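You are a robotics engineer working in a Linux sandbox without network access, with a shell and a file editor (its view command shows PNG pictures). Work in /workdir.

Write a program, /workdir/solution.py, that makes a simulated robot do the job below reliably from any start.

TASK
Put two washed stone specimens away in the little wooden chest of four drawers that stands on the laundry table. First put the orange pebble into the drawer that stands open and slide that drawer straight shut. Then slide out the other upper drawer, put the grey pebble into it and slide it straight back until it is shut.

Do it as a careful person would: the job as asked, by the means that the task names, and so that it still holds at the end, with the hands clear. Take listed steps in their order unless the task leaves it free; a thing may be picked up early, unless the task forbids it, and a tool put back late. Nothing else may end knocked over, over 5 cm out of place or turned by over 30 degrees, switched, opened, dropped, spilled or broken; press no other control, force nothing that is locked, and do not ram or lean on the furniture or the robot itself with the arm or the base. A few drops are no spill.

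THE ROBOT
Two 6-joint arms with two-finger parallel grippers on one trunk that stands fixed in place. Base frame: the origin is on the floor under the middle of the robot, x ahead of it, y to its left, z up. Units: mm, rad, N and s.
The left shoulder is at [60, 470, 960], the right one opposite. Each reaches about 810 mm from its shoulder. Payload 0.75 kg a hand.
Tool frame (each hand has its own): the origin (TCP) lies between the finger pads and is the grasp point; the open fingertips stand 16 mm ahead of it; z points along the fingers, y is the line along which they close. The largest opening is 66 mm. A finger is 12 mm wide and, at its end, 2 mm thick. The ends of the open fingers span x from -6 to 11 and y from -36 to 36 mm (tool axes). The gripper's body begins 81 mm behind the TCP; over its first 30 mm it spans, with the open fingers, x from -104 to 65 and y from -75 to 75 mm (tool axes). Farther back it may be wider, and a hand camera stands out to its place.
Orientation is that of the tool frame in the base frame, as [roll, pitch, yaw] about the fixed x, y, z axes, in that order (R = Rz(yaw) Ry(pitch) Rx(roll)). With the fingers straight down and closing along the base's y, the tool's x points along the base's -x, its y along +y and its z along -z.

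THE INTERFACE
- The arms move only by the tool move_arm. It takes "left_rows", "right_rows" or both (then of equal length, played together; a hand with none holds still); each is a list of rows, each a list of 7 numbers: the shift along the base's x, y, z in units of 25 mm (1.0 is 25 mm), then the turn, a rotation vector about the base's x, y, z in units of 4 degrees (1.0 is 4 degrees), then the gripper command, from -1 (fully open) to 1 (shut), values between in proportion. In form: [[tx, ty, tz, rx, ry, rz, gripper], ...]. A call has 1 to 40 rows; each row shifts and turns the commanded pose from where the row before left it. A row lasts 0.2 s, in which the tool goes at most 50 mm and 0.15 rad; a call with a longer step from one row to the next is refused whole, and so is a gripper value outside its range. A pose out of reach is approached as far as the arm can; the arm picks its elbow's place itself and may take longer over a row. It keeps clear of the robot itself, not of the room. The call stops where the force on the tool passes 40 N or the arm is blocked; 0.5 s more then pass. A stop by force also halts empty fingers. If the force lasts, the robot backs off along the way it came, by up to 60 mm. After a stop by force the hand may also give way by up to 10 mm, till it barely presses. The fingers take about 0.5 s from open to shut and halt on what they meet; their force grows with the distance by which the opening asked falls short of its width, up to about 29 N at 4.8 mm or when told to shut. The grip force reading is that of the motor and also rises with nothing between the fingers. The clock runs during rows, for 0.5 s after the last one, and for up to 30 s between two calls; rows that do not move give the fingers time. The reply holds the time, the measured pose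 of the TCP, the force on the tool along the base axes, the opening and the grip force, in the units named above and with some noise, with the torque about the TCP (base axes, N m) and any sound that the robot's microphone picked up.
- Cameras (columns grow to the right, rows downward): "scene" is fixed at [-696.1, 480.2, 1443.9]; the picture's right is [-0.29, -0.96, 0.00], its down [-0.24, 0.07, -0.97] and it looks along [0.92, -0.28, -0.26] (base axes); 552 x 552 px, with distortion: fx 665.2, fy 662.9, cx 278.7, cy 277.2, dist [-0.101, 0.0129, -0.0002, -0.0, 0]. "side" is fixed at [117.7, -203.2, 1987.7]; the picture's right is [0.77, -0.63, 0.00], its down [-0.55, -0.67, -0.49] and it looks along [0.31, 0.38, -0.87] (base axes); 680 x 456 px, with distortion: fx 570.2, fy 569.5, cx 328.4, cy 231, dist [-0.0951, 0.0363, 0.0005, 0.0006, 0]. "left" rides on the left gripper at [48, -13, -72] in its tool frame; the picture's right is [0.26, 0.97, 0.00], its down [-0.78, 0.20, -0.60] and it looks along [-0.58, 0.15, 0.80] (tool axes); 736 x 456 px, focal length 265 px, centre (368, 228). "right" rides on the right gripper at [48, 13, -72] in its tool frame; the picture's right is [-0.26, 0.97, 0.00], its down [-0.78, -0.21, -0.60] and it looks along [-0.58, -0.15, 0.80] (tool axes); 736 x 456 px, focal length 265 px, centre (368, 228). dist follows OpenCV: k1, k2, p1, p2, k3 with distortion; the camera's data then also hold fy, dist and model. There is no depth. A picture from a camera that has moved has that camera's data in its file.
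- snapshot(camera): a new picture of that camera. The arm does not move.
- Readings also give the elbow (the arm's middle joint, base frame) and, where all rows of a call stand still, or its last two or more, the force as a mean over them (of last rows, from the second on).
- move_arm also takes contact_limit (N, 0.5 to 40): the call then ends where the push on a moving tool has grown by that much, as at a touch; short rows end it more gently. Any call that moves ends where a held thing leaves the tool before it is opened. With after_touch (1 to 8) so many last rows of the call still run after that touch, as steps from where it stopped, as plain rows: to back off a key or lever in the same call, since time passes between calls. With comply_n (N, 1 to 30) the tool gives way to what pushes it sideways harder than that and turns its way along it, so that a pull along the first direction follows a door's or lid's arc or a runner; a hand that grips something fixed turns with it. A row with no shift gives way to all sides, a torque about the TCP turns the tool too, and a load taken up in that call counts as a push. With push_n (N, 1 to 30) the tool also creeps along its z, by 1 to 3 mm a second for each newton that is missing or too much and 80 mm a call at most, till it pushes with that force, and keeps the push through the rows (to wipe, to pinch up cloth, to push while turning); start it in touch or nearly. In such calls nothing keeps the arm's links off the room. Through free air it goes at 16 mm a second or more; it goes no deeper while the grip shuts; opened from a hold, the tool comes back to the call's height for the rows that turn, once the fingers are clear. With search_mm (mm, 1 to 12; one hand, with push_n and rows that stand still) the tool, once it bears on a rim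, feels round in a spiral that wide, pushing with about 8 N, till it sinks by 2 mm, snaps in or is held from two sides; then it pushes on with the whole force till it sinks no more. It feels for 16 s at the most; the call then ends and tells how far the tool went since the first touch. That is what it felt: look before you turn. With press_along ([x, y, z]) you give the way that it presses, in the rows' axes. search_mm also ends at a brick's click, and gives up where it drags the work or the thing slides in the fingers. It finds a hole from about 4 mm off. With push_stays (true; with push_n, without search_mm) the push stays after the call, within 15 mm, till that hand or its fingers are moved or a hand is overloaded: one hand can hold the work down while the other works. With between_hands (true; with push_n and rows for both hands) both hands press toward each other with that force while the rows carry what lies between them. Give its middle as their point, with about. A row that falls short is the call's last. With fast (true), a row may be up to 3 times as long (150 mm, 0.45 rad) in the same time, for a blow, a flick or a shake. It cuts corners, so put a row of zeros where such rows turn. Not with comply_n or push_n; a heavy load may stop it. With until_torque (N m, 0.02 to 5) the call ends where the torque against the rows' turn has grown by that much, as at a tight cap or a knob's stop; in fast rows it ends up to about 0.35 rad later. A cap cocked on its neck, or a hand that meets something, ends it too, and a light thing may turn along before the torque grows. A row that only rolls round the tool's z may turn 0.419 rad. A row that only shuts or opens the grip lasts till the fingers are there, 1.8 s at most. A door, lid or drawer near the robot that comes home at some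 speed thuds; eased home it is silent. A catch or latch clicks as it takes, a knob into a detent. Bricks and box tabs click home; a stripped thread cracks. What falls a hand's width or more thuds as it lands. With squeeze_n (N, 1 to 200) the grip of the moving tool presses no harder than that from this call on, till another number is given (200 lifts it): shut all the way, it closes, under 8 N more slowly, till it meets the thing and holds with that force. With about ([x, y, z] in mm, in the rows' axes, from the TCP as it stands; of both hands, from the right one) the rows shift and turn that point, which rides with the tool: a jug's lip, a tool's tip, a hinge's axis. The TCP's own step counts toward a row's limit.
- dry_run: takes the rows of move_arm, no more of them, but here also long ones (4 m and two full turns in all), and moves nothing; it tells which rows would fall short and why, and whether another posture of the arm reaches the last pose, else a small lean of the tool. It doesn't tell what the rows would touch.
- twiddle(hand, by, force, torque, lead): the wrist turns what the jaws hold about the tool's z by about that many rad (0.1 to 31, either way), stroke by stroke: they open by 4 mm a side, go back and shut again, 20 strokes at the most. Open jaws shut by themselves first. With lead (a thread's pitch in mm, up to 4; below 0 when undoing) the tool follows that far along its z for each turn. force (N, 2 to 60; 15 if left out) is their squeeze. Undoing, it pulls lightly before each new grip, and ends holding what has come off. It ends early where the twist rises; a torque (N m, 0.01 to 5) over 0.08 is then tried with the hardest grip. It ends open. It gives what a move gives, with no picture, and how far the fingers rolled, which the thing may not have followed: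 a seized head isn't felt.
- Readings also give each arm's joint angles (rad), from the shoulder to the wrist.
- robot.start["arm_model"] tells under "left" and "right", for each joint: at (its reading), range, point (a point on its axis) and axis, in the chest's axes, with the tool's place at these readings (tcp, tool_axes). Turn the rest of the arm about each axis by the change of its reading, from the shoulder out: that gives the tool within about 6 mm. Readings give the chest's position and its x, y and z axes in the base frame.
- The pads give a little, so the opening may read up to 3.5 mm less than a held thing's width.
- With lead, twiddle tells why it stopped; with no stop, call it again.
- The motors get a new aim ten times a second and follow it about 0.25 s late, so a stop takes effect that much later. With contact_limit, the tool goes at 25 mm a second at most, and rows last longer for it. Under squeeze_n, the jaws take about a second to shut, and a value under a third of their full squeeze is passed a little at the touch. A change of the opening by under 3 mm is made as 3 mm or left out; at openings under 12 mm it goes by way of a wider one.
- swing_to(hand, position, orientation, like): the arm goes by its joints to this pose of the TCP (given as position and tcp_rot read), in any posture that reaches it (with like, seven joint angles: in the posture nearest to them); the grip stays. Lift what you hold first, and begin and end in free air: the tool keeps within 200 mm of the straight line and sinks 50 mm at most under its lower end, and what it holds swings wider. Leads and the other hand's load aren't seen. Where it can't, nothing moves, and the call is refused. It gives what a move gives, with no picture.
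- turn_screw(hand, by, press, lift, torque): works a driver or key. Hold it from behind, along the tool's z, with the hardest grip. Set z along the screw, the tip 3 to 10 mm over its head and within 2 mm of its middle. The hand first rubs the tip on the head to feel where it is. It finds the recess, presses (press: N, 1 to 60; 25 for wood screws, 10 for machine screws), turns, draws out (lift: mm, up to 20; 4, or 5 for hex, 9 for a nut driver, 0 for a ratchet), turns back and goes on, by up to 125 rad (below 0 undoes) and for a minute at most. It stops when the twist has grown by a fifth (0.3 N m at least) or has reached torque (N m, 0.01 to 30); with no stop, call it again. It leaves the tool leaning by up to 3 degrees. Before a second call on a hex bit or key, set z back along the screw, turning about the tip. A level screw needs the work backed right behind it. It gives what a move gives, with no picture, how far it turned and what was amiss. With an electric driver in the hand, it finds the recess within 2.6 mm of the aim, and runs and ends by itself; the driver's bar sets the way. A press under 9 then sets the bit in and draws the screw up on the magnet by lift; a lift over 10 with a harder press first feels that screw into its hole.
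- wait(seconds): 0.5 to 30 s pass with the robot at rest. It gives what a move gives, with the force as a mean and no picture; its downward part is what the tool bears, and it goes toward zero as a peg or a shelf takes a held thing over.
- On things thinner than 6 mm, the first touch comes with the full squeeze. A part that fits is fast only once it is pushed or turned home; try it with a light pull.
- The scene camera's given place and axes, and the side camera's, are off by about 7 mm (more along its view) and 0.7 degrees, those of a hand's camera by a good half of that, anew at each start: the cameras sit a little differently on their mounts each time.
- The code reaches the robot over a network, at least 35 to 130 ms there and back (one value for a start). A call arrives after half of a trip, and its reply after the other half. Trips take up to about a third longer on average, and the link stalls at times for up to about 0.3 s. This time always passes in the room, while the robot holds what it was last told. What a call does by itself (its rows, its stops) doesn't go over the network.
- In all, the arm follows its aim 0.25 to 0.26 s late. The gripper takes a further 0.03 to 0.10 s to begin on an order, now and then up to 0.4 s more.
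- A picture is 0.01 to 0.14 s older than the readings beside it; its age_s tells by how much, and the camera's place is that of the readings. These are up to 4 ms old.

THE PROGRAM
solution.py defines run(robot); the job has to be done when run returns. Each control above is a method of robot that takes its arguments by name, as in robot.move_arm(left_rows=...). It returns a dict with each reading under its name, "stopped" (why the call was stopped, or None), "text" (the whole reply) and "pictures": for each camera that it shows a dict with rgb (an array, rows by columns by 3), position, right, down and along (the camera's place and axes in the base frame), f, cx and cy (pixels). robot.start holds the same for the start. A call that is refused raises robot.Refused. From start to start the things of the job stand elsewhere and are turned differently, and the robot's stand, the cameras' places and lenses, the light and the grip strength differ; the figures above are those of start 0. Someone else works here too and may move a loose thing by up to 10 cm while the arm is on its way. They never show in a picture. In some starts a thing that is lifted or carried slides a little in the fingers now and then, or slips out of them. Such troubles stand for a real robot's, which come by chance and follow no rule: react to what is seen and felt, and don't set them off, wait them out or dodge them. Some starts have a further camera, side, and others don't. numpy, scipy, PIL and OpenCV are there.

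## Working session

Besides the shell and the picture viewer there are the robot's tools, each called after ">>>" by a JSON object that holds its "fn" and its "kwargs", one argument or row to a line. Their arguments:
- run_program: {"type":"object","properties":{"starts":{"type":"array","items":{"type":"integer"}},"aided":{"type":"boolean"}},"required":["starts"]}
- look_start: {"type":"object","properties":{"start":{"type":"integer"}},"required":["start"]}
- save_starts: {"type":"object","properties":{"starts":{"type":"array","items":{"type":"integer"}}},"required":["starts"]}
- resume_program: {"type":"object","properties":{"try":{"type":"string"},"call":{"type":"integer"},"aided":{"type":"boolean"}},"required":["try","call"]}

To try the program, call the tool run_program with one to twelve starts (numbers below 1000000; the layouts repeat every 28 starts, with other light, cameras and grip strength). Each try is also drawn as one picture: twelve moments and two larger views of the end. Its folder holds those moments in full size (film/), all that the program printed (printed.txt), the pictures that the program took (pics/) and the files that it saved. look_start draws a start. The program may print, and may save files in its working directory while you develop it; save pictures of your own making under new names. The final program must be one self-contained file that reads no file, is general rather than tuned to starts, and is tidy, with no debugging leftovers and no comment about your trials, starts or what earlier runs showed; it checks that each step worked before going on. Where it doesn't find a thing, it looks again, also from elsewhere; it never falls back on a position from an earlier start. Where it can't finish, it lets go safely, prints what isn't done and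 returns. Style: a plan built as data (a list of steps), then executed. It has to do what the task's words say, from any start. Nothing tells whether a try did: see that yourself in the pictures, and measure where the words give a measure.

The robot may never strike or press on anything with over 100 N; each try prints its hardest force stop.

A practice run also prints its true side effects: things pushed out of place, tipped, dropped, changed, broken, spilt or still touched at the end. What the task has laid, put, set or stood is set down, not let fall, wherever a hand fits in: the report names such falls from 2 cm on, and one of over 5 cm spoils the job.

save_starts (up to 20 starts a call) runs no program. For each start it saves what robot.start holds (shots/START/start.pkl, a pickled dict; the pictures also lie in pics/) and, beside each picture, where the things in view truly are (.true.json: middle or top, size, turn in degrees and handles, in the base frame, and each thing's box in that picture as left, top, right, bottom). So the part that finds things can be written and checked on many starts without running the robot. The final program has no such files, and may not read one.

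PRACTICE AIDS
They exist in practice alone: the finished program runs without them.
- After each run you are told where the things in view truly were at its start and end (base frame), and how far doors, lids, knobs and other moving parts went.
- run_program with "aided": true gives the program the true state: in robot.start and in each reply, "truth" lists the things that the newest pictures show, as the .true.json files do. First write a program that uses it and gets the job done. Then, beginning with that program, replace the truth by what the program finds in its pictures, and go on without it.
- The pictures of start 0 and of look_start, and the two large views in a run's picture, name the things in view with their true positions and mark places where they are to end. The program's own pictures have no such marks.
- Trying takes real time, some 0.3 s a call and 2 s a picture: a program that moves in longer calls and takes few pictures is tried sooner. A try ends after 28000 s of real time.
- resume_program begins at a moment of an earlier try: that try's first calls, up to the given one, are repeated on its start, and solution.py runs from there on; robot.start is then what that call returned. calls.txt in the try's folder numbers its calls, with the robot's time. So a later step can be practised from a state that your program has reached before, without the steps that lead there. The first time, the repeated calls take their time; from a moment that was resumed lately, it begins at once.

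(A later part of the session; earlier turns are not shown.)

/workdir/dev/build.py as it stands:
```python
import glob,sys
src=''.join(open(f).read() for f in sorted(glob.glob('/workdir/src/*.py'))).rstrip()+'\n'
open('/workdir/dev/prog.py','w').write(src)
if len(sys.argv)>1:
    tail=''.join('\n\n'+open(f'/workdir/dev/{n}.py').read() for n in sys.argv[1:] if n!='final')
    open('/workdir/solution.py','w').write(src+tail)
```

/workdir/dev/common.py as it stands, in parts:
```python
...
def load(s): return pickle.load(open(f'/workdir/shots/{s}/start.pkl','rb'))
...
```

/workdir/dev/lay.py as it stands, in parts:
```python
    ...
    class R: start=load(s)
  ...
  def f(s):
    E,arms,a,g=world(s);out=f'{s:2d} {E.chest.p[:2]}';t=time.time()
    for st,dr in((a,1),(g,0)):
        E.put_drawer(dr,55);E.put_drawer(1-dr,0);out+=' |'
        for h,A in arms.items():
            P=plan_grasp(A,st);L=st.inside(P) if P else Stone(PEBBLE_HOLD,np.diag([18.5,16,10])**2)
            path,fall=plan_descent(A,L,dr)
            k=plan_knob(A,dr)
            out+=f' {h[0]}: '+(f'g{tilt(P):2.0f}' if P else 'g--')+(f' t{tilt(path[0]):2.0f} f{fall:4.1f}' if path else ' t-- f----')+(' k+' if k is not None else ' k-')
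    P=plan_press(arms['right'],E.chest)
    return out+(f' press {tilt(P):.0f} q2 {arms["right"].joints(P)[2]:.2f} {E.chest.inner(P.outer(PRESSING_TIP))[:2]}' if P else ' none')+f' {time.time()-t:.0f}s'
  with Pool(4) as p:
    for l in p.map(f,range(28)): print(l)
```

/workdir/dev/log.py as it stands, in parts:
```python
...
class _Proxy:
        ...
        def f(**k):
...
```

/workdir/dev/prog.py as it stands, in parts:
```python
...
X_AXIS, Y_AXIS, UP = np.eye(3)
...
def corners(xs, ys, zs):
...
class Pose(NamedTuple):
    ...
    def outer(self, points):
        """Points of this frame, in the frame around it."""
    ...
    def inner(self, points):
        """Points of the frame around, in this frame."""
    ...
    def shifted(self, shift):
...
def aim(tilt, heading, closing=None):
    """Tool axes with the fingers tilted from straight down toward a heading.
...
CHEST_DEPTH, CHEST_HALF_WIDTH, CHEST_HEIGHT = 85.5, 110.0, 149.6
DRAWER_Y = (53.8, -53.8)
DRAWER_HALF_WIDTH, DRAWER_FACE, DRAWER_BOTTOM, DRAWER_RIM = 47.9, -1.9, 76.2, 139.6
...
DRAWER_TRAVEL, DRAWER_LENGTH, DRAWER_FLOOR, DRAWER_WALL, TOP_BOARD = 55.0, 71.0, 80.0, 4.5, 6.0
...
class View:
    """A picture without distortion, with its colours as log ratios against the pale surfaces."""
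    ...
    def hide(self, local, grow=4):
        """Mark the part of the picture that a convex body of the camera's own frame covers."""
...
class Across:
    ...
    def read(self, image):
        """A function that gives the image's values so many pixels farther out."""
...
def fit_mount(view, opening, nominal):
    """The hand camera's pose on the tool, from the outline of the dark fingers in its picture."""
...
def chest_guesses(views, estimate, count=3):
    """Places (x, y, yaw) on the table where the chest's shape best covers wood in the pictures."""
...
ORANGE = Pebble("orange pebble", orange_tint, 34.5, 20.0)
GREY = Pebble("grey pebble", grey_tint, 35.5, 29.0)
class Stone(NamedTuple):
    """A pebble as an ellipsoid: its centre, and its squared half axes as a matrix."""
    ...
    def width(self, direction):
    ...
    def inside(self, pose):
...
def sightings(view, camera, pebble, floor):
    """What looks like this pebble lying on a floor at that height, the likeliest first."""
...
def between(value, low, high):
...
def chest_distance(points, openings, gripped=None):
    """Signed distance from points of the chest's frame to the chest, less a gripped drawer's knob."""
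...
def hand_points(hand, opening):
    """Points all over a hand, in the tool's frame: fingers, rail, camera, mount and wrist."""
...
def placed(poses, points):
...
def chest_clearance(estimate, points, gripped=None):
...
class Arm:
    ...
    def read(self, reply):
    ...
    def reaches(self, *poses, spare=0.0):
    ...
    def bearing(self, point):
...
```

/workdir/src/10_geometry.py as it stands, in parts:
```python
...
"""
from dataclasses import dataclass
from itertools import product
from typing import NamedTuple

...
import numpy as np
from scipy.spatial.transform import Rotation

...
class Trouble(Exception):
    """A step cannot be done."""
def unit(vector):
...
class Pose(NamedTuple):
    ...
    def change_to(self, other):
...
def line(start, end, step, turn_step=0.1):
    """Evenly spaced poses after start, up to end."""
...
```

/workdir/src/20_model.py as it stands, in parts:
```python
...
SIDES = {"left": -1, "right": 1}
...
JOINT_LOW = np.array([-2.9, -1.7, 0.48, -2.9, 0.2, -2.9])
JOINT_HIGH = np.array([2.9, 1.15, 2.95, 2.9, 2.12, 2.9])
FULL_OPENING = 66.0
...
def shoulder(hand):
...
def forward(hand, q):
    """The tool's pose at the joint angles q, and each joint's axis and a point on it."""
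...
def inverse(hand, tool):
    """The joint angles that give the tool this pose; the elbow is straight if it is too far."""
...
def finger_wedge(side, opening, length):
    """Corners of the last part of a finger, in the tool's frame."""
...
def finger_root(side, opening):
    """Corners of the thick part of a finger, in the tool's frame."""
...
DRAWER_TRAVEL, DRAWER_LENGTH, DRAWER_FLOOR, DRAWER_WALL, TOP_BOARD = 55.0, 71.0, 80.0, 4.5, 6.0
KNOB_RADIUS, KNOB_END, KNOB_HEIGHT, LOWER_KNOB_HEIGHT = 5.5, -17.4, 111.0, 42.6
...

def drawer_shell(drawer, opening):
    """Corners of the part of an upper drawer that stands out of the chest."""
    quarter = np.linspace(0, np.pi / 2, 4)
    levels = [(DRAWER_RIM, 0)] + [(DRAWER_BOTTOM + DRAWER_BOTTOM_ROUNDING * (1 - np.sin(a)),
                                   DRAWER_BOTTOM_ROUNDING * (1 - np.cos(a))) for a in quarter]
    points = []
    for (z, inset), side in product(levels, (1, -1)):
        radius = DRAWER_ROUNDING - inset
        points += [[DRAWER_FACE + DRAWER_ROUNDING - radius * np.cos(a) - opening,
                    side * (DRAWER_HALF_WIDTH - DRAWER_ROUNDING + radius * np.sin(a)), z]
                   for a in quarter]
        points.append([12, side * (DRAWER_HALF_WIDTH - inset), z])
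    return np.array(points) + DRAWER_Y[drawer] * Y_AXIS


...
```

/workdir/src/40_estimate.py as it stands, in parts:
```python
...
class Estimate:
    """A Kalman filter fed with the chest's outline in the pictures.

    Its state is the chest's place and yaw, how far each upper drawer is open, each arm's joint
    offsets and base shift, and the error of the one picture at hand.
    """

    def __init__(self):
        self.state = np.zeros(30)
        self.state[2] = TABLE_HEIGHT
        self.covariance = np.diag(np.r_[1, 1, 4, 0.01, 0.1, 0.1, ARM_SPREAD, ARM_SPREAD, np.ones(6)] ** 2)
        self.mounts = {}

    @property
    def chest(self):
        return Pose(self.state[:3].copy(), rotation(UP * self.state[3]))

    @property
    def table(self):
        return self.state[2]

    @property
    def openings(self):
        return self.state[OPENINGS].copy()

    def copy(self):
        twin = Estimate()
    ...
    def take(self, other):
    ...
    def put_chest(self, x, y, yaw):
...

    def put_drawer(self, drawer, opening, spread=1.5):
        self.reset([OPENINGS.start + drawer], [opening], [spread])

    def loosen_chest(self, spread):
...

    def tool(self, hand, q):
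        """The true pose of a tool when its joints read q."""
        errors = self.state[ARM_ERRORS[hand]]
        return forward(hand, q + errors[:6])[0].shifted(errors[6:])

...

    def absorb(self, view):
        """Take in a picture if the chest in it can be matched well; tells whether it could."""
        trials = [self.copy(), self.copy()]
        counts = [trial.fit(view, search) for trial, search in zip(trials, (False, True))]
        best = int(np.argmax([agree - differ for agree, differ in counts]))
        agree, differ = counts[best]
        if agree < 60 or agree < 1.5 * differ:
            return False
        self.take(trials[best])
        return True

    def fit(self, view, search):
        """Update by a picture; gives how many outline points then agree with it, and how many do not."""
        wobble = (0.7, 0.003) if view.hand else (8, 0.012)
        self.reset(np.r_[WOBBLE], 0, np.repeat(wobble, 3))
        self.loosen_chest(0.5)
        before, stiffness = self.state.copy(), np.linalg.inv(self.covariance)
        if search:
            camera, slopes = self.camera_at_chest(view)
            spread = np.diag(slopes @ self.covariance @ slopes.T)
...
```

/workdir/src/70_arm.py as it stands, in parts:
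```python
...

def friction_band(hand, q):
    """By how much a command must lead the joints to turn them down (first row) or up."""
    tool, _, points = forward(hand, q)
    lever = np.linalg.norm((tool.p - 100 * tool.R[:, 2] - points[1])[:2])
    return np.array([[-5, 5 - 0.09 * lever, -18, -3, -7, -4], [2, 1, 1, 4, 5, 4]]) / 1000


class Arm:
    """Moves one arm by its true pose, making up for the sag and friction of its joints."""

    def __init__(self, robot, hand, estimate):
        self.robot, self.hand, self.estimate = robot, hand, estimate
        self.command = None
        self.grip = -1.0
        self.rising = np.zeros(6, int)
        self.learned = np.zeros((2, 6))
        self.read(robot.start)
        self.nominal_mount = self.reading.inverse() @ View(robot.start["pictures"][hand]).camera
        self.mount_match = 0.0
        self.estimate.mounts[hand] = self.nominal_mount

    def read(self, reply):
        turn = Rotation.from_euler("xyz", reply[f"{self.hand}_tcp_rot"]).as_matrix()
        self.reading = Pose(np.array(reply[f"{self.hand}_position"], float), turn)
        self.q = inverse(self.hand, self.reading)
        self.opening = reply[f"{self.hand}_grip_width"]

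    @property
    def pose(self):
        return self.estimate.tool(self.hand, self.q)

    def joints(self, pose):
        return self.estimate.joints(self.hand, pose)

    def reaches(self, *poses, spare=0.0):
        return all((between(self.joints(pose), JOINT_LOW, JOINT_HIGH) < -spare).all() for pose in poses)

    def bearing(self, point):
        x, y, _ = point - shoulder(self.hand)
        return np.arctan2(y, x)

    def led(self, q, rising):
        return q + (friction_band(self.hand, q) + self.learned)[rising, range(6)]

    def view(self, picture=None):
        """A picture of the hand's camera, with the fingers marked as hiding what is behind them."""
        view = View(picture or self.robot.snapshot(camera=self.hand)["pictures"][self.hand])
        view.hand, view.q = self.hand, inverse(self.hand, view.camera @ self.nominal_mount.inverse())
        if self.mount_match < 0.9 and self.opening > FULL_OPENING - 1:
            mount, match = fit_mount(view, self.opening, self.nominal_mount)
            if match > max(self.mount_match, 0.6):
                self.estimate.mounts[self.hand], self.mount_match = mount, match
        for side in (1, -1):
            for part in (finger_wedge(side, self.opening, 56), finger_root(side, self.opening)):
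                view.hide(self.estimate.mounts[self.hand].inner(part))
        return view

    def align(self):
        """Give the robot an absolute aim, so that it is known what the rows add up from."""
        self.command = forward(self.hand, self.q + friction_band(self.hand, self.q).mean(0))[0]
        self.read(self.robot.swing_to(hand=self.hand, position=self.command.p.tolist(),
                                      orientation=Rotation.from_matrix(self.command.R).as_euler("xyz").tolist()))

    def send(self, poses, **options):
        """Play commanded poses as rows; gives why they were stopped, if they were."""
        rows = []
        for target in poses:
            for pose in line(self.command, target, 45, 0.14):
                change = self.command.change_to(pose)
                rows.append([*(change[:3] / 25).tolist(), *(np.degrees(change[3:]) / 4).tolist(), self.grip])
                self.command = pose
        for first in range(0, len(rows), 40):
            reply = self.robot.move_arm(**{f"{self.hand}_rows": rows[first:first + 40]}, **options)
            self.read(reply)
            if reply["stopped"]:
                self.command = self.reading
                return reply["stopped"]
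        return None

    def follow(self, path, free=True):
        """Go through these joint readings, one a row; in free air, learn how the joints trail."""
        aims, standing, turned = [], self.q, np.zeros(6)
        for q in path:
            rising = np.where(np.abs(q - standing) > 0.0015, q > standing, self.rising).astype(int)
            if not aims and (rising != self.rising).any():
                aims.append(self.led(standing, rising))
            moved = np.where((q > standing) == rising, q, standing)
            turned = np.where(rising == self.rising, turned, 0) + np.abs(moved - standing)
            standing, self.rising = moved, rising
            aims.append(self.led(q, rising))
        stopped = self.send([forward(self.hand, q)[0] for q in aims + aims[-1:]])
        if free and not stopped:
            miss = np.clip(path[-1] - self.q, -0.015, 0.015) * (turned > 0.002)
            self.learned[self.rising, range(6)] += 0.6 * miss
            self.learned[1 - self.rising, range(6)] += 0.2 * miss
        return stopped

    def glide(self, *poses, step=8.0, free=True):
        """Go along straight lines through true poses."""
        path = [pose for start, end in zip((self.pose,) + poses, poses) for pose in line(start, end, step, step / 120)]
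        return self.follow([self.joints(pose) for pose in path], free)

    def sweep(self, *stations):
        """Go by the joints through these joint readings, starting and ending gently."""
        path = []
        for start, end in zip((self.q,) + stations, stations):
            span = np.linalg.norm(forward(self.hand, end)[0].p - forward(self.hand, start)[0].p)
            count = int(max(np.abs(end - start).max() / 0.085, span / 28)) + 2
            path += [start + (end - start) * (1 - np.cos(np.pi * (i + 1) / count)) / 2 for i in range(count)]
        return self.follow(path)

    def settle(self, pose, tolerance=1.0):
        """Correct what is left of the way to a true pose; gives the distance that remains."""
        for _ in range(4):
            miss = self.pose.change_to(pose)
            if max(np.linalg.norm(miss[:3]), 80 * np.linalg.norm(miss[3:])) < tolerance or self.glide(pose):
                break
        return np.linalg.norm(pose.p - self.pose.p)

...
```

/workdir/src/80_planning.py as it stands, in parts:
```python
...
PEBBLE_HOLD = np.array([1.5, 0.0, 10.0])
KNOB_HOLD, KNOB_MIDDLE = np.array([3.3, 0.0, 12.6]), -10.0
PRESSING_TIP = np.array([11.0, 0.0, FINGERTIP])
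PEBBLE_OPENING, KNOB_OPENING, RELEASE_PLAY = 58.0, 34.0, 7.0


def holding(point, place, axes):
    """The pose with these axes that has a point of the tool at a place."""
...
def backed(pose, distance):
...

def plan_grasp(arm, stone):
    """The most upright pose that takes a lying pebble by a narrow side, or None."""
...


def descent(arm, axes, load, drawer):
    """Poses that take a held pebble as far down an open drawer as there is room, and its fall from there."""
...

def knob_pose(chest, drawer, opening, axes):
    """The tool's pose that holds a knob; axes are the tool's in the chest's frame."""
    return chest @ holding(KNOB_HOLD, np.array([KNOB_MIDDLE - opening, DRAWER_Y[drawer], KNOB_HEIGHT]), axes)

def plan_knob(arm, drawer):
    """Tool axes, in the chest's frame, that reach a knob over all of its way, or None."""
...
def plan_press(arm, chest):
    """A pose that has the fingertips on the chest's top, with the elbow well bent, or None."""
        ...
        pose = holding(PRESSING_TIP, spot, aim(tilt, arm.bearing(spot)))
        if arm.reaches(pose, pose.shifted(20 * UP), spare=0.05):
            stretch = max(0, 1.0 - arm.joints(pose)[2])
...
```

```bash
cd /workdir && python3 - <<'E'
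p='src/80_planning.py';s=open(p).read()
a=s.index('def descent(');b=s.index('def knob_pose')
s=s[:a]+'''def most_upright(arm, point, place, heading, closing):
    """The least tilted pose within reach that has a point of the tool at a place, or None."""
    low, high, found = -0.02, 1.2, None
    for _ in range(8):
        tilt = (low + high) / 2
        pose = holding(point, place, aim(tilt, heading, closing))
        if arm.reaches(pose, spare=0.05):
            high, found = tilt, pose
        else:
            low = tilt
    return found


def descent(arm, load, drawer, heading, closing):
    """How far a held pebble falls after going down an open drawer as far as there is room, and the poses."""
    chest, openings = arm.estimate.chest, arm.estimate.openings
    hand = hand_points(arm.hand, load.width(Y_AXIS) + RELEASE_PLAY)
    points = np.r_[load.points(), hand[hand[:, 2] > -105]]
    middle = np.array([(DRAWER_FACE + DRAWER_WALL - openings[drawer]) / 2, DRAWER_Y[drawer]])
    sideways = corners(np.linspace(-2, 2, 5), np.linspace(-2, 2, 5), [0])
    centre, path, fall = np.r_[middle, CHEST_HEIGHT + 26], [], np.inf
    while fall > 2:
        centre = centre - 2 * UP
        pose = most_upright(arm, load.centre, chest.outer(centre), heading, closing)
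        if pose is None:
            break
        local = chest.inner(pose.outer(points))
        near = np.maximum(local[local[:, 2] < CHEST_HEIGHT + 7], [-np.inf, -np.inf, DRAWER_FLOOR + 7])
        room = chest_distance(sideways[:, None] + near, openings).min(1, initial=6)
        best = np.argmax(room - 0.03 * np.linalg.norm((centre + sideways)[:, :2] - middle, axis=1))
        if room[best] < 2 or local[:, 2].min() < DRAWER_FLOOR:
            break
        centre = centre + sideways[best]
        path.append(pose.shifted(chest.R @ sideways[best]))
        fall = centre[2] - load.width(pose.R[2]) / 2 - DRAWER_FLOOR
    return fall, path


def plan_descent(arm, load, drawer):
    """The least fall with which a held pebble can be let go in a drawer, and the way down to there."""
    chest, yaw = arm.estimate.chest, arm.estimate.yaw
    toward = arm.bearing(chest.outer(DRAWER_Y[drawer] * Y_AXIS)) - yaw
    return min((descent(arm, load, drawer, yaw + share * toward, yaw + np.pi / 2 + twist * share * toward)
                for share, twist in product((0.3, 0.55, 0.8), (0.3, 0.8))), key=lambda option: option[0])


'''+s[b:]
open(p,'w').write(s)
p='src/40_estimate.py';s=open(p).read()
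s=s.replace('''    @property
    def table(self):''','''    @property
    def yaw(self):
        return self.state[3]

    @property
    def table(self):''')
open(p,'w').write(s)
s=open('dev/lay.py').read().replace("path,fall=plan_descent","fall,path=plan_descent").replace("tilt(path[0])","tilt(path[-1])").replace('Pool(4)','Pool(2)').replace("range(28)","(0,1,4,7,9,13,15,19,21,24)")
open('dev/lay.py','w').write(s)
E
python3 dev/build.py; cd dev; OMP_NUM_THREADS=1 python3 lay.py
```

```text
 0 [570.5 120. ] | l: g 0 t33 f24.5 k+ r: g35 t59 f50.4 k+ | l: g 0 t10 f13.0 k+ r: g-- t-- f---- k- press 70 q2 1.00 [ 15. -85.] 1s
 1 [570.5  70. ] | l: g 0 t43 f33.0 k+ r: g10 t47 f38.0 k+ | l: g 0 t20 f16.7 k+ r: g45 t-- f---- k- press 70 q2 0.99 [ 35. -55.] 1s
 4 [570.5 170. ] | l: g10 t22 f19.1 k+ r: g 0 t-- f---- k- | l: g 0 t 1 f11.1 k+ r: g-- t-- f---- k- press 75 q2 0.70 [ 25. -85.] 1s
 7 [570.5 120. ] | l: g50 t29 f28.0 k+ r: g10 t54 f45.0 k+ | l: g 0 t10 f13.0 k+ r: g-- t-- f---- k- press 70 q2 1.00 [ 15. -85.] 1s
 9 [620.5 120. ] | l: g 0 t44 f30.9 k+ r: g15 t-- f---- k- | l: g 0 t23 f18.6 k+ r: g-- t-- f---- k- press 75 q2 0.67 [ 25. -85.] 1s
13 [620.5 220. ] | l: g45 t25 f20.2 k+ r: g 0 t-- f---- k- | l: g40 t 9 f14.2 k+ r: g-- t-- f---- k- none 1s
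15 [570.5  70. ] | l: g-- t43 f33.0 k+ r: g 0 t47 f36.6 k+ | l: g 5 t20 f16.8 k+ r: g 0 t-- f---- k- press 70 q2 0.99 [ 35. -55.] 1s
19 [620.5 120. ] | l: g50 t40 f37.0 k+ r: g 0 t-- f---- k- | l: g 0 t24 f18.5 k+ r: g45 t-- f---- k- press 75 q2 0.67 [ 25. -85.] 1s
21 [620.5  20. ] | l: g 5 t62 f45.2 k+ r: g 5 t47 f37.3 k+ | l: g 0 t40 f29.8 k+ r: g40 t-- f---- k- press 70 q2 1.00 [ 25. -55.] 1s
24 [570.5 170. ] | l: g45 t21 f17.9 k+ r: g-- t-- f---- k- | l: g 0 t 1 f11.1 k+ r: g-- t-- f---- k- press 75 q2 0.70 [ 25. -85.] 1s
```

```bash
cd /workdir && python3 - <<'E'
p='src/40_estimate.py';s=open(p).read()
a=s.index('    def absorb(self, view):');b=s.index('    def fit(self, view, search):')
s=s[:a]+'''    def absorb(self, views, rivals=None):
        """Take in pictures if the chest can be matched in all of them; tells whether it could.

        With rival estimates to start from, the one that matches best is taken on.
        """
        best, lead = None, 0
        for rival in rivals or [self]:
            trial, total = rival.copy(), 0
            for view in views:
                total += trial.match(view)
                if total < 0:
                    break
            if total > lead:
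                best, lead = trial, total
        if best:
            self.take(best)
        return best is not None

    def match(self, view):
        """Update by a picture; gives by how many outline points it agrees, endlessly few if it does not."""
        trials = [self.copy(), self.copy()]
        counts = [trial.fit(view, search) for trial, search in zip(trials, (False, True))]
        best = int(np.argmax([agree - differ for agree, differ in counts]))
        agree, differ = counts[best]
        self.take(trials[best])
        return agree - differ if agree >= max(60, 1.5 * differ) else -np.inf

'''+s[b:]
s=s.replace('''    def tool(self, hand, q):''','''    def supposing(self, place, openings):
        """A copy that has the chest roughly at a place (x, y, yaw), and its drawers open by so much."""
        rival = self.copy()
        rival.put_chest(*place)
        for drawer, opening in enumerate(openings):
            rival.put_drawer(drawer, opening, 4 if opening else 0.5)
        return rival

    def slid(self, drawer, opening, knob):
        """A copy in which a drawer is open by so much, and the chest has followed its knob for the rest."""
        rival = self.copy()
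        rival.state[:2] += (knob - self.chest.outer(knob_middle(drawer, opening)))[:2]
        rival.put_drawer(drawer, opening, 4)
        rival.loosen_chest(4)
        return rival

    def tool(self, hand, q):''')
s=s.replace("def put_drawer(self, drawer, opening, spread=1.5):","def put_drawer(self, drawer, opening, spread=1.5):")
open(p,'w').write(s)

p='src/20_model.py';s=open(p).read()
s=s.replace('''def drawer_shell(drawer, opening):''','''def knob_middle(drawer, opening):
    return np.array([(DRAWER_FACE + KNOB_END) / 2 - opening, DRAWER_Y[drawer], KNOB_HEIGHT])


def drawer_shell(drawer, opening):''')
open(p,'w').write(s)

p='src/70_arm.py';s=open(p).read()
a=s.index('class Arm:')
s=s[:a]+'''class Arm:
    """Moves one arm by its true pose, making up for the sag and friction of its joints."""

    def __init__(self, robot, hand, estimate):
        self.robot, self.hand, self.estimate = robot, hand, estimate
        self.read(robot.start)
        self.command, self.goal, self.grip = None, self.q, -1.0
        self.rising = np.zeros(6, int)
        self.learned = np.zeros((2, 6))
        self.low = JOINT_LOW.copy()
        self.load = None
        self.parked, self.calibrated = True, False
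        self.nominal_mount = self.reading.inverse() @ View(robot.start["pictures"][hand]).camera
        self.mount_match = 0.0
        self.estimate.mounts[hand] = self.nominal_mount

    def read(self, reply):
        turn = Rotation.from_euler("xyz", reply[f"{self.hand}_tcp_rot"]).as_matrix()
        self.reading = Pose(np.array(reply[f"{self.hand}_position"], float), turn)
        self.q = inverse(self.hand, self.reading)
        self.posture = list(reply[f"{self.hand}_joint angles"])
        self.opening = reply[f"{self.hand}_grip_width"]

    @property
    def pose(self):
        return self.estimate.tool(self.hand, self.q)

    def points(self):
        hand = hand_points(self.hand, self.opening)
        return np.r_[hand, self.load.points()] if self.load else hand

    def joints(self, pose):
        return self.estimate.joints(self.hand, pose)

    def reaches(self, *poses, spare=0.05):
        return all((between(self.joints(pose), self.low, JOINT_HIGH) < -spare).all() for pose in poses)

    def bearing(self, point):
        x, y, _ = point - shoulder(self.hand)
        return np.arctan2(y, x)

    def view(self, picture=None):
        """A picture of the hand's camera; the fingers and their load are marked as hiding the rest."""
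        view = View(picture or self.robot.snapshot(camera=self.hand)["pictures"][self.hand])
        view.hand, view.q = self.hand, inverse(self.hand, view.camera @ self.nominal_mount.inverse())
        if self.mount_match < 0.9 and self.opening > FULL_OPENING - 1:
            mount, match = fit_mount(view, self.opening, self.nominal_mount)
            if match > max(self.mount_match, 0.6):
                self.estimate.mounts[self.hand], self.mount_match = mount, match
        mount = self.estimate.mounts[self.hand]
        for side in (1, -1):
            view.hide(mount.inner(finger_wedge(side, self.opening, 56)))
            view.hide(mount.inner(finger_root(side, self.opening)))
        if self.load:
            view.hide(mount.inner(self.load.points()), grow=15)
        return view

    def align(self):
        """Give the robot an absolute aim, so that it is known what the rows add up from."""
        self.command = forward(self.hand, self.q + friction_band(self.hand, self.q).mean(0))[0]
        orientation = Rotation.from_matrix(self.command.R).as_euler("xyz").tolist()
        self.read(self.robot.swing_to(hand=self.hand, position=self.command.p.tolist(),
                                      orientation=orientation, like=self.posture))

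    def send(self, poses):
        """Play commanded poses as rows."""
        rows = []
        for target in poses:
            for pose in line(self.command, target, 45, 0.14):
                change = self.command.change_to(pose)
                rows.append([*(change[:3] / 25).tolist(), *(np.degrees(change[3:]) / 4).tolist(), self.grip])
                self.command = pose
        for first in range(0, len(rows), 40):
            reply = self.robot.move_arm(**{f"{self.hand}_rows": rows[first:first + 40]})
            self.read(reply)
            dropped = self.load is not None and self.opening < LEAST_PEBBLE_WIDTH
            if reply["stopped"] or dropped:
                self.command, self.goal = self.reading, self.q
                if dropped:
                    self.load = None
                elif self.q[2] < self.low[2] + 0.2:
                    self.low[2] += 0.05
                raise Trouble(f"the {self.hand} arm stopped: {reply['stopped'] or 'it lost its load'}")

    def led(self, q, rising):
        return q + (friction_band(self.hand, q) + self.learned)[rising, range(6)]

    def follow(self, path, free=True):
        """Go through these joint readings, one a row; in free air, learn how the joints trail."""
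        if self.command is None:
            self.align()
        aims, standing, turned = [], self.q if free else self.goal, np.zeros(6)
        for q in path:
            rising = np.where(np.abs(q - standing) > 0.0015, q > standing, self.rising).astype(int)
            if not aims and (rising != self.rising).any():
                aims.append(self.led(standing, rising))
            moved = np.where((q > standing) == rising, q, standing)
            turned = np.where(rising == self.rising, turned, 0) + np.abs(moved - standing)
            standing, self.rising = moved, rising
            aims.append(self.led(q, rising))
        self.goal = path[-1]
        self.send([forward(self.hand, q)[0] for q in aims + aims[-1:]])
        if free:
            miss = np.clip(self.goal - self.q, -0.015, 0.015) * (turned > 0.002)
            self.learned[self.rising, range(6)] += 0.6 * miss
            self.learned[1 - self.rising, range(6)] += 0.2 * miss

    def glide(self, *poses, step=8.0, free=True):
        """Go along straight lines through true poses; in touch with something, go on from the last aim."""
        starts = (self.estimate.tool(self.hand, self.q if free else self.goal),) + poses
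        self.follow([self.joints(pose) for start, end in zip(starts, poses)
                     for pose in line(start, end, step, step / 120)], free)

    def sweep(self, *stations):
        """Go by the joints through these joint readings, starting and ending gently."""
        path = []
        for start, end in zip((self.q,) + stations, stations):
            span = np.linalg.norm(forward(self.hand, end)[0].p - forward(self.hand, start)[0].p)
            count = int(max(np.abs(end - start).max() / 0.085, span / 28)) + 2
            path += [start + (end - start) * (1 - np.cos(np.pi * (i + 1) / count)) / 2 for i in range(count)]
        self.follow(path)

    def settle(self, pose):
        """Correct what is left of the way to a true pose in free air."""
        for _ in range(4):
            miss = self.pose.change_to(pose)
            if max(np.linalg.norm(miss[:3]), 80 * np.linalg.norm(miss[3:])) < 1:
                return
            self.glide(pose)
        if np.linalg.norm(pose.p - self.pose.p) > 5:
            raise Trouble(f"the {self.hand} hand does not get to where it is sent")

    def back_out(self, way):
        """Go along a way that leads out of a tight place, from its nearest pose on, in spite of stops."""
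        for _ in range(4):
            nearest = int(np.argmin([np.linalg.norm(pose.p - self.pose.p) for pose in way]))
            with suppress(Trouble):
                return self.glide(*way[min(nearest + 1, len(way) - 1):])
        raise Trouble(f"the {self.hand} hand cannot back out")

    def set_opening(self, opening):
        """Have the fingers go to an opening during the next move."""
        self.grip = float(np.clip(1 - 2 * opening / FULL_OPENING, -1, 1))

    def open_to(self, opening):
        self.set_opening(opening)
        self.send([self.command] * 4)


'''
s=s.replace('''def friction_band(hand, q):''','''LEAST_PEBBLE_WIDTH = 12.0


def friction_band(hand, q):''').replace('arms\n\n\nLEAST','arms\n\nLEAST')
open(p,'w').write(s)

p='src/10_geometry.py';s=open(p).read()
s=s.replace("from dataclasses import dataclass\nfrom itertools import product\n","from contextlib import contextmanager, suppress\nfrom dataclasses import dataclass\nfrom itertools import product\n").replace("from scipy.spatial.transform","from scipy.spatial import cKDTree\nfrom scipy.spatial.transform")
open(p,'w').write(s)

p='src/80_planning.py';s=open(p).read()
s=s.replace("KNOB_HOLD, KNOB_MIDDLE = np.array([3.3, 0.0, 12.6]), -10.0","KNOB_HOLD = np.array([3.3, 0.0, 12.6])")
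s=s.replace("np.array([KNOB_MIDDLE - opening, DRAWER_Y[drawer], KNOB_HEIGHT])","knob_middle(drawer, opening)")
s=s.replace("arm.reaches(pose, spare=0.05)","arm.reaches(pose)").replace("pose.shifted(20 * UP), spare=0.05)","pose.shifted(20 * UP))")
s=s.replace('''def plan_grasp(arm, stone):''','''def rest_posture(waist):
    """Joint readings that have the hand drawn in and high over all that stands on the table."""
    return np.array([waist, -0.45, 1.4, 0.0, 1.95, 0.0])


def clearances(arm, other, poses):
    """For each pose, how far a hand keeps from the chest, from low things and from the other hand."""
    points = placed(poses, arm.points())
    apart = cKDTree(other.pose.outer(other.points())).query(points, distance_upper_bound=80)[0]
    return np.minimum(chest_clearance(arm.estimate, points),
                      np.minimum(points[..., 2] - arm.estimate.table - LOW_THINGS, apart - 10).min(-1))


def plan_route(arm, other, start, end):
    """Joint readings to sweep through on the way to end: none if the way is clear, else higher ones."""
    def raised(q, height):
        pose = arm.estimate.tool(arm.hand, q)
        higher = pose.shifted(height * UP + 0.5 * height * unit((shoulder(arm.hand) - pose.p) * [1, 1, 0]))
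        return arm.joints(higher) if arm.reaches(higher) else q

    def shortfall(route):
        way = np.concatenate([np.linspace(a, b, 14) for a, b in zip([start] + route, route)])
        poses = [arm.estimate.tool(arm.hand, q) for q in way]
        room, places = clearances(arm, other, poses), np.array([pose.p for pose in poses])
        wanted = np.minimum(25, np.minimum(*(room[i] - 2 + 0.1 * np.linalg.norm(places - places[i], axis=1)
                                             for i in (0, -1))))
        return max((wanted - room).max(), 0)

    routes = [[end]]
    for height in (50, 100, 170):
        routes += [[raised(start, height), end], [raised(end, height), end],
                   [raised(start, height), raised(end, height), end]]
    routes.append([raised(start, 60), rest_posture(start[0]), rest_posture(end[0]), raised(end, 60), end])
    return next((route for route in routes if not shortfall(route)), None) or min(routes, key=shortfall)


def viewpoint(arm, other, target, tilt, heading, distance, roll=0.0):
    """A pose that looks at a target past the fingers, flatter and from farther off if need be, or None."""
    sight = unit([-0.2, -0.05 * SIDES[arm.hand], 1])
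    for flatter, farther in product(np.radians(range(0, 46, 5)), (0, 50, 100)):
        axes = aim(tilt + flatter, heading, heading + np.pi / 2 + roll)
        pose = holding(arm.estimate.mounts[arm.hand].p + sight * (distance + farther), target, axes)
        if arm.reaches(pose) and clearances(arm, other, [pose])[0] > 20:
            return pose
    return None


def plan_grasp(arm, stone):''')
s=s.replace("PEBBLE_OPENING, KNOB_OPENING, RELEASE_PLAY = 58.0, 34.0, 7.0","PEBBLE_OPENING, KNOB_OPENING, RELEASE_PLAY = 58.0, 34.0, 7.0\nLOW_THINGS = 30.0")
s=s.rstrip()+'\n\n\n'
open(p,'w').write(s)
E
cat > src/90_job.py <<'E'
# -------------------------------------------------------------------------------------- the job

SURVEY = ((0.6, 0.9, 320), (0.85, 0.5, 250), (0.45, 0.7, 260))
SEARCH_PLACES = [(x, y) for y in (100, -100, 300, -280, 480) for x in (330, 520)]
DRAWER_STATES = [(0, DRAWER_TRAVEL), (DRAWER_TRAVEL, 0), (0, 35), (35, 0)]
SHUT, WIDE_OPEN = 1.5, DRAWER_TRAVEL - 2
FALL_LIMIT = 42.0


class Job:
    """The steps of the job. Each checks its result and raises Trouble if it failed; it may then be repeated."""

    def __init__(self, robot):
        self.robot, self.estimate = robot, Estimate()
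        self.arms = [Arm(robot, hand, self.estimate) for hand in SIDES]
        self.views = [self.arms[list(SIDES).index(name)].view(picture) if name in SIDES else View(picture)
                      for name, picture in robot.start["pictures"].items()]
        self.drawers = {}
        self.home = None

    # Moving about

    def other(self, arm):
        return self.arms[1 - self.arms.index(arm)]

    def travel(self, arm, pose):
        end, lead_in = arm.joints(pose), []
        if arm.parked:
            lead_in = [rest_posture(arm.q[0]), rest_posture(end[0])]
            arm.parked = False
        arm.sweep(*lead_in, *plan_route(arm, self.other(arm), (lead_in or [arm.q])[-1], end))
        if np.abs(arm.q - end).max() > 0.05:
            arm.align()
            arm.sweep(*plan_route(arm, self.other(arm), arm.q, end))

    def park(self, arm):
        if not arm.parked:
            if arm.load is None:
                arm.set_opening(FULL_OPENING)
            arm.sweep(*plan_route(arm, self.other(arm), arm.q, rest_posture(arm.q[0])), rest_posture(0.35))
            arm.parked = True

    def engage(self, arm):
        """Have the other arm make way for this one, whose errors are then measured on the chest."""
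        self.park(self.other(arm))
        if not arm.calibrated:
            views = self.survey(arm, self.estimate.chest.p)
            arm.calibrated = self.estimate.absorb(views) or self.lock_chest(views, [self.estimate.openings])
        if not arm.calibrated:
            self.find_chest(arm, [self.estimate.openings])

    # Looking

    def look(self, arm):
        self.views = self.views[-7:] + [arm.view()]
        return self.views[-1]

    def look_from(self, arm, target, tilt, heading, distance, roll=0.0):
        pose = viewpoint(arm, self.other(arm), target, tilt, heading, distance, roll)
        if pose is None:
            return None
        self.travel(arm, pose)
        return self.look(arm)

    def fixed_views(self):
        return [View(self.robot.snapshot(camera=name)["pictures"][name])
                for name in self.robot.start["pictures"] if name not in SIDES]

    def survey(self, arm, place):
        """Pictures from three sides of a chest that stands about there."""
        target = np.r_[place[:2], self.estimate.table + 80]
        views = [self.look_from(arm, target, tilt, share * arm.bearing(target), distance)
                 for tilt, share, distance in SURVEY]
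        return [view for view in views if view]

    def lock_chest(self, views, states):
        """Match the chest afresh, wherever the pictures show it."""
        rivals = [self.estimate.supposing(place, state)
                  for place in chest_guesses(views, self.estimate, 2) for state in states]
        found = len(views) > 1 and bool(rivals) and self.estimate.absorb(views, rivals)
        if found:
            self.home = self.estimate.chest
        return found

    def find_chest(self, arm, states):
        guesses = chest_guesses(self.fixed_views() + [view for view in self.views if view.hand], self.estimate)
        for place in guesses + [(600, y) for y in (100, -150, 350)]:
            self.estimate.put_chest(*place[:2], 0)
            if self.lock_chest(self.survey(arm, place), states):
                arm.calibrated = True
                return
        raise Trouble("the chest was not found")

    def check_chest(self, arm):
        """Bring the chest's place up to date from where the hand is; if it is not there, seek it."""
        if not self.estimate.absorb([self.look(arm)]):
            self.estimate.loosen_chest(6)
            if not self.estimate.absorb(self.survey(arm, self.estimate.chest.p)):
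                self.find_chest(arm, [self.estimate.openings] + [(0, 0)] + DRAWER_STATES)
            raise Trouble("the chest was not seen where it was expected")

    def leads(self, pebble, views):
        """Places where the pictures suggest that a pebble lies, the likeliest first."""
        seen = [sighting for view in views
                for sighting in sightings(view, self.estimate.camera(view), pebble, self.estimate.table)[:3]]
        if not seen:
            return []
        centres, scores = np.array([s.stone.centre for s in seen]), np.array([s.score for s in seen])
        apart = np.linalg.norm(centres[:, None] - centres, axis=2)
        places = []
        while (support := (apart < 55) @ scores).max() > 0.15:
            near = apart[support.argmax()] < 55
            places.append(np.average(centres[near], axis=0, weights=scores[near] + 1e-9))
            scores[near] = 0
        return places[:3]

    def spot(self, view, pebble):
        """The pebble on the table, if a hand's picture shows it plainly and from near by."""
        camera = self.estimate.camera(view)
        return next((sighting.stone for sighting in sightings(view, camera, pebble, self.estimate.table)
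                     if sighting.score > 0.45 and sighting.whole
                     and np.linalg.norm(sighting.stone.centre - camera.p) < 380), None)

    def find_pebble(self, pebble, arm):
        """Look where the pebble seems to be, then all over the table."""
        def places():
            yield from self.leads(pebble, self.views)
            yield from self.leads(pebble, self.fixed_views() + self.views[-3:])
            for x, y in SEARCH_PLACES:
                yield np.array([x, y, self.estimate.table])
                yield from self.leads(pebble, self.views[-1:])[:1]

        for place in places():
            for looker in (arm, self.other(arm)):
                if viewpoint(looker, self.other(looker), place, 0.15, looker.bearing(place), 210):
                    self.engage(looker)
                    view = self.look_from(looker, place, 0.15, looker.bearing(place), 210)
                    stone = view and self.spot(view, pebble)
                    if stone:
                        return stone
                    break
        raise Trouble(f"the {pebble.name} was not found")

    # Handling the pebbles

    def pick(self, arm, pebble, stone):
        self.engage(arm)
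        arm.set_opening(PEBBLE_OPENING)
        for distance in (80, 45):
            grasp = self.grasp_for(arm, pebble, stone)
            self.travel(arm, backed(grasp, distance))
            last, stone = stone, self.spot(self.look(arm), pebble)
            if stone is None or np.linalg.norm(stone.centre - last.centre) > 20:
                self.views = self.views[-1:]
                raise Trouble(f"the {pebble.name} is no longer where it was seen")
        grasp = holding(PEBBLE_HOLD, stone.centre, grasp.R)
        way_out = [grasp, backed(grasp, 10).shifted(8 * UP), backed(grasp, 60).shifted(12 * UP)]
        self.views = []
        try:
            arm.glide(backed(grasp, 25), backed(grasp, 3), step=6)
            arm.settle(grasp)
            arm.open_to(0)
            if arm.opening < LEAST_PEBBLE_WIDTH:
                arm.open_to(PEBBLE_OPENING)
                raise Trouble(f"the fingers missed the {pebble.name}")
            arm.load = stone.inside(grasp)
        finally:
            arm.back_out(way_out)
        if arm.load is None:
            raise Trouble(f"the {pebble.name} slipped out")

    def grasp_for(self, arm, pebble, stone):
        grasp = plan_grasp(arm, stone)
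        if grasp is None:
            raise Trouble(f"the {arm.hand} hand cannot get at the {pebble.name}")
        return grasp

    def let_go(self, arm):
        arm.load = None
        arm.open_to(arm.opening + RELEASE_PLAY)

    def lower_into(self, arm, drawer):
        front = self.estimate.chest.outer([-30, DRAWER_Y[drawer] / 2, 100])
        if not self.look_from(arm, front, 0.6, 0.6 * arm.bearing(front), 230):
            raise Trouble("the drawer cannot be looked at")
        self.check_chest(arm)
        fall, way = plan_descent(arm, arm.load, drawer)
        if fall > FALL_LIMIT + 4:
            raise Trouble("the hand does not get far enough into the drawer")
        self.travel(arm, way[0])
        self.check_chest(arm)
        fall, way = plan_descent(arm, arm.load, drawer)
        arm.settle(way[0])
        try:
            arm.follow([arm.joints(pose) for pose in way[1::2] + way[-1:]], free=False)
            self.let_go(arm)
        finally:
            arm.back_out(way[::-2] + way[:1])

    def look_into(self, arm, drawer):
        arm.set_opening(FULL_OPENING)
        floor = self.estimate.chest.outer([-22, DRAWER_Y[drawer], DRAWER_FLOOR + 15])
        for roll in (0, 2.4 * SIDES[arm.hand]):
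            view = self.look_from(arm, floor, 0.2, arm.bearing(floor), 170, roll)
            if view:
                self.estimate.absorb([view])

    # Handling the drawers

    def knob_arm(self, drawer):
        """The arm that reaches a drawer's knob with the less reaching, and its tool axes."""
        knob = self.estimate.chest.outer(knob_middle(drawer, 0))
        for arm in sorted(self.arms, key=lambda arm: np.linalg.norm(knob - shoulder(arm.hand))):
            axes = plan_knob(arm, drawer)
            if axes is not None:
                return arm, axes
        raise Trouble("no hand reaches the knob")

    def track_drawer(self, arm, drawer, knob):
        """Find from a picture how much of the knob's way the drawer has gone, and how much the chest."""
        before = self.estimate.openings[drawer]
        most = np.clip(knob_middle(drawer, 0)[0] - self.estimate.chest.inner(knob)[0], 0, DRAWER_TRAVEL)
        openings = np.linspace(before, most, int(abs(most - before) / 7) + 2)
        return self.estimate.absorb([self.look(arm)], [self.estimate.slid(drawer, o, knob) for o in openings])

    @contextmanager
    def knob_held(self, arm, axes, drawer):
        def at_knob(distance):
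            return knob_pose(self.estimate.chest, drawer, self.estimate.openings[drawer] + distance, axes)

        arm.set_opening(KNOB_OPENING)
        self.travel(arm, at_knob(50).shifted(10 * UP))
        self.check_chest(arm)
        arm.glide(at_knob(25))
        self.check_chest(arm)
        try:
            arm.glide(at_knob(0), step=5)
            arm.settle(at_knob(0))
            arm.open_to(0)
            if not KNOB_RADIUS < arm.opening < 3 * KNOB_RADIUS:
                raise Trouble("the fingers missed the knob")
            yield
        finally:
            arm.glide(arm.pose, free=False)
            knob, outward = arm.pose.outer(KNOB_HOLD), -self.estimate.chest.R[:, 0]
            arm.open_to(KNOB_OPENING)
            arm.back_out([arm.pose, arm.pose.shifted(25 * outward), arm.pose.shifted(50 * outward + 15 * UP)])
            self.track_drawer(arm, drawer, knob)

    def slide(self, arm, axes, drawer, goal, lean):
        """Move a drawer by its knob toward an opening, bearing down, as long as the chest stays put."""
        with self.knob_held(arm, axes, drawer):
            chest, opening = self.estimate.chest, self.estimate.openings[drawer]
            for aim_at in np.linspace(opening, goal, int(abs(goal - opening) / 24) + 2)[1:]:
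                first = opening + np.clip(aim_at - opening, -4, 4)
                arm.glide(*(knob_pose(chest, drawer, o, axes).shifted(-lean * UP) for o in (first, aim_at)),
                          step=4, free=False)
                opening = aim_at
                self.track_drawer(arm, drawer, arm.pose.outer(KNOB_HOLD))
                beside = DRAWER_Y[drawer] * Y_AXIS
                if np.linalg.norm(self.estimate.chest.outer(beside) - chest.outer(beside)) > 10:
                    break

    @contextmanager
    def chest_held(self, helper, depth):
        """Have a hand press on the chest's top by aiming so far below it."""
        self.engage(helper)
        pose = plan_press(helper, self.estimate.chest)
        if pose is None:
            raise Trouble("the other hand cannot steady the chest")
        above = backed(pose, 25).shifted(30 * UP)
        helper.set_opening(30)
        self.travel(helper, above)
        try:
            helper.glide(pose.shifted(14 * UP), pose.shifted(3 * UP), step=5)
            command = helper.command
            helper.send(line(command, command.shifted(-depth * UP), 4))
            yield
        finally:
            helper.back_out([pose, pose.shifted(15 * UP), above])

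    # The steps

    def survey_chest(self):
        self.find_chest(self.arms[0], DRAWER_STATES)
        first = int(np.argmax(self.estimate.openings))
        self.drawers = {"open": first, "other": 1 - first}

    def stow(self, pebble, which):
        drawer = self.drawers[which]
        typical = Stone(PEBBLE_HOLD, np.diag([pebble.width, pebble.width, pebble.height]) ** 2 / 4)
        falls = {arm: plan_descent(arm, typical, drawer)[0] for arm in self.arms}
        placers = sorted((arm for arm in self.arms if falls[arm] < FALL_LIMIT), key=falls.get)
        if not placers:
            raise Trouble("no hand gets far enough into the drawer")
        arm = next((arm for arm in self.arms if arm.load), None)
        if arm is None:
            stone = self.find_pebble(pebble, placers[0])
            arm = next((arm for arm in placers if plan_grasp(arm, stone)), placers[0])
            self.pick(arm, pebble, stone)
        self.lower_into(arm, drawer)
        self.look_into(arm, drawer)

    def shut(self, which):
        drawer = self.drawers[which]
        for lean in (18, 26, 34):
            arm, axes = self.knob_arm(drawer)
            self.engage(arm)
            self.slide(arm, axes, drawer, -7, lean)
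            if self.estimate.openings[drawer] < SHUT:
                return
        raise Trouble("the drawer does not shut")

    def slide_out(self, which):
        drawer = self.drawers[which]
        for depth in (40, 50, 60):
            arm, axes = self.knob_arm(drawer)
            self.engage(arm)
            with self.chest_held(self.other(arm), depth):
                self.slide(arm, axes, drawer, DRAWER_TRAVEL + 5, 8)
            if self.estimate.openings[drawer] > WIDE_OPEN:
                return
        raise Trouble("the drawer does not slide out")

    def rest(self):
        for arm in self.arms:
            self.park(arm)

    def recover(self):
        for arm in self.arms:
            if not arm.parked:
                arm.align()


PLAN = [
    ("find the chest and its open drawer", Job.survey_chest, ()),
    ("put the orange pebble into the open drawer", Job.stow, (ORANGE, "open")),
    ("slide that drawer shut", Job.shut, ("open",)),
    ("slide out the other upper drawer", Job.slide_out, ("other",)),
    ("put the grey pebble into it", Job.stow, (GREY, "other")),
    ("slide it shut", Job.shut, ("other",)),
    ("take the hands clear", Job.rest, ()),
]
ATTEMPTS = 5


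def run(robot):
    job = Job(robot)
    for index, (name, step, arguments) in enumerate(PLAN):
        for _ in range(ATTEMPTS):
            try:
                step(job, *arguments)
                break
            except (Trouble, robot.Refused) as trouble:
                print(f"{name}: {trouble}")
                job.recover()
        else:
            job.rest()
            print("Not done: " + "; ".join(entry[0] for entry in PLAN[index:-1]))
            return
    print("Done: both pebbles are in their drawers, and the drawers are shut.")
E
cat > dev/trace.py <<'E'
import functools as _ft
np.set_printoptions(suppress=True,precision=1,linewidth=200)
_T=open('trace.txt','w');_depth=[0];_job=[None]
def _say(*a):
    j=_job[0];r=j.robot if j else None
    print((f'[{len(r.log):3d} {r.last["clock"]:5.0f}s]' if r else '')+' '*_depth[0],*a,file=_T,flush=True)
def _state():
    E=_job[0].estimate;return f'chest {E.state[:3]} yaw {np.degrees(E.yaw):.1f} o {E.openings}'
def _brief(x):
    if isinstance(x,Arm): return x.hand
    if isinstance(x,Pebble): return x.name
    if isinstance(x,Stone): return f'stone{x.centre}{2*np.sqrt(np.abs(np.linalg.eigvalsh(x.shape)))}'
    if isinstance(x,Pose): return f'pose{x.p}t{np.degrees(np.arccos(-x.R[2,2])):.0f}'
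    if isinstance(x,View): return 'view'
    if isinstance(x,np.ndarray): return str(x) if x.size<4 else 'arr'
    if isinstance(x,(list,tuple)): return '('+' '.join(map(_brief,x))+')' if len(x)<4 else f'[{len(x)}..{_brief(x[-1])}]'
    if isinstance(x,float): return f'{x:.1f}'
    if isinstance(x,(Job,Estimate)): return ''
    return str(x)
def _wrap(f,pre=False,post=None):
    @_ft.wraps(f)
    def g(*a,**k):
        if a and isinstance(a[0],Job): _job[0]=a[0]
        head=f.__name__+' '+' '.join(map(_brief,a))
        if pre: _say('>',head)
        _depth[0]+=1
        try: out=f(*a,**k)
        except Exception as e: _depth[0]-=1;_say('!',head,repr(e)[:200]);raise
        _depth[0]-=1;_say('<' if pre else '-',head,'=>',_brief(out),post(*a) if post else '')
        return out
    return g
for _n in 'survey_chest stow shut slide_out pick lower_into slide find_pebble find_chest put_aside'.split():
    if hasattr(Job,_n): setattr(Job,_n,_wrap(getattr(Job,_n),True,lambda *a:_state()))
for _n in 'leads spot lock_chest check_chest track_drawer lies_in look_into'.split():
    if hasattr(Job,_n): setattr(Job,_n,_wrap(getattr(Job,_n),False,(lambda *a:_state()) if _n not in('leads','spot') else None))
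for _n in 'plan_grasp plan_descent plan_press'.split(): globals()[_n]=_wrap(globals()[_n])
def _lag(a,*r):
    return f'lag {a.pose.change_to(a.estimate.tool(a.hand,a.goal))*[1,1,1,57,57,57]} w {a.opening} F {a.robot.last[a.hand+"_ft_force"]} q2 {a.q[2]:.2f}'
Arm.open_to=_wrap(Arm.open_to,False,_lag)
_fo=Arm.follow
def _follow(a,path,free=True):
    _fo(a,path,free)
    if not free or np.abs(a.goal-a.q).max()>.02: _say('- follow',a.hand,'free' if free else 'touch',_lag(a))
Arm.follow=_follow
_fit=Estimate.fit;_counts=[]
def _fit2(E,v,s): r=_fit(E,v,s);_counts.append(r);return r
Estimate.fit=_fit2;_ab=Estimate.absorb
def _ab2(E,views,rivals=None):
    _counts.clear();r=_ab(E,views,rivals);_say('  absorb',r,len(views),max(_counts,key=lambda c:c[0]-c[1],default=None));return r
Estimate.absorb=_ab2
PLAN=[(n,getattr(Job,f.__name__),a) for n,f,a in PLAN]
E
python3 dev/build.py trace log && python3 -c "import solution" && rm -f trace.txt
```

```text
(no output)
```

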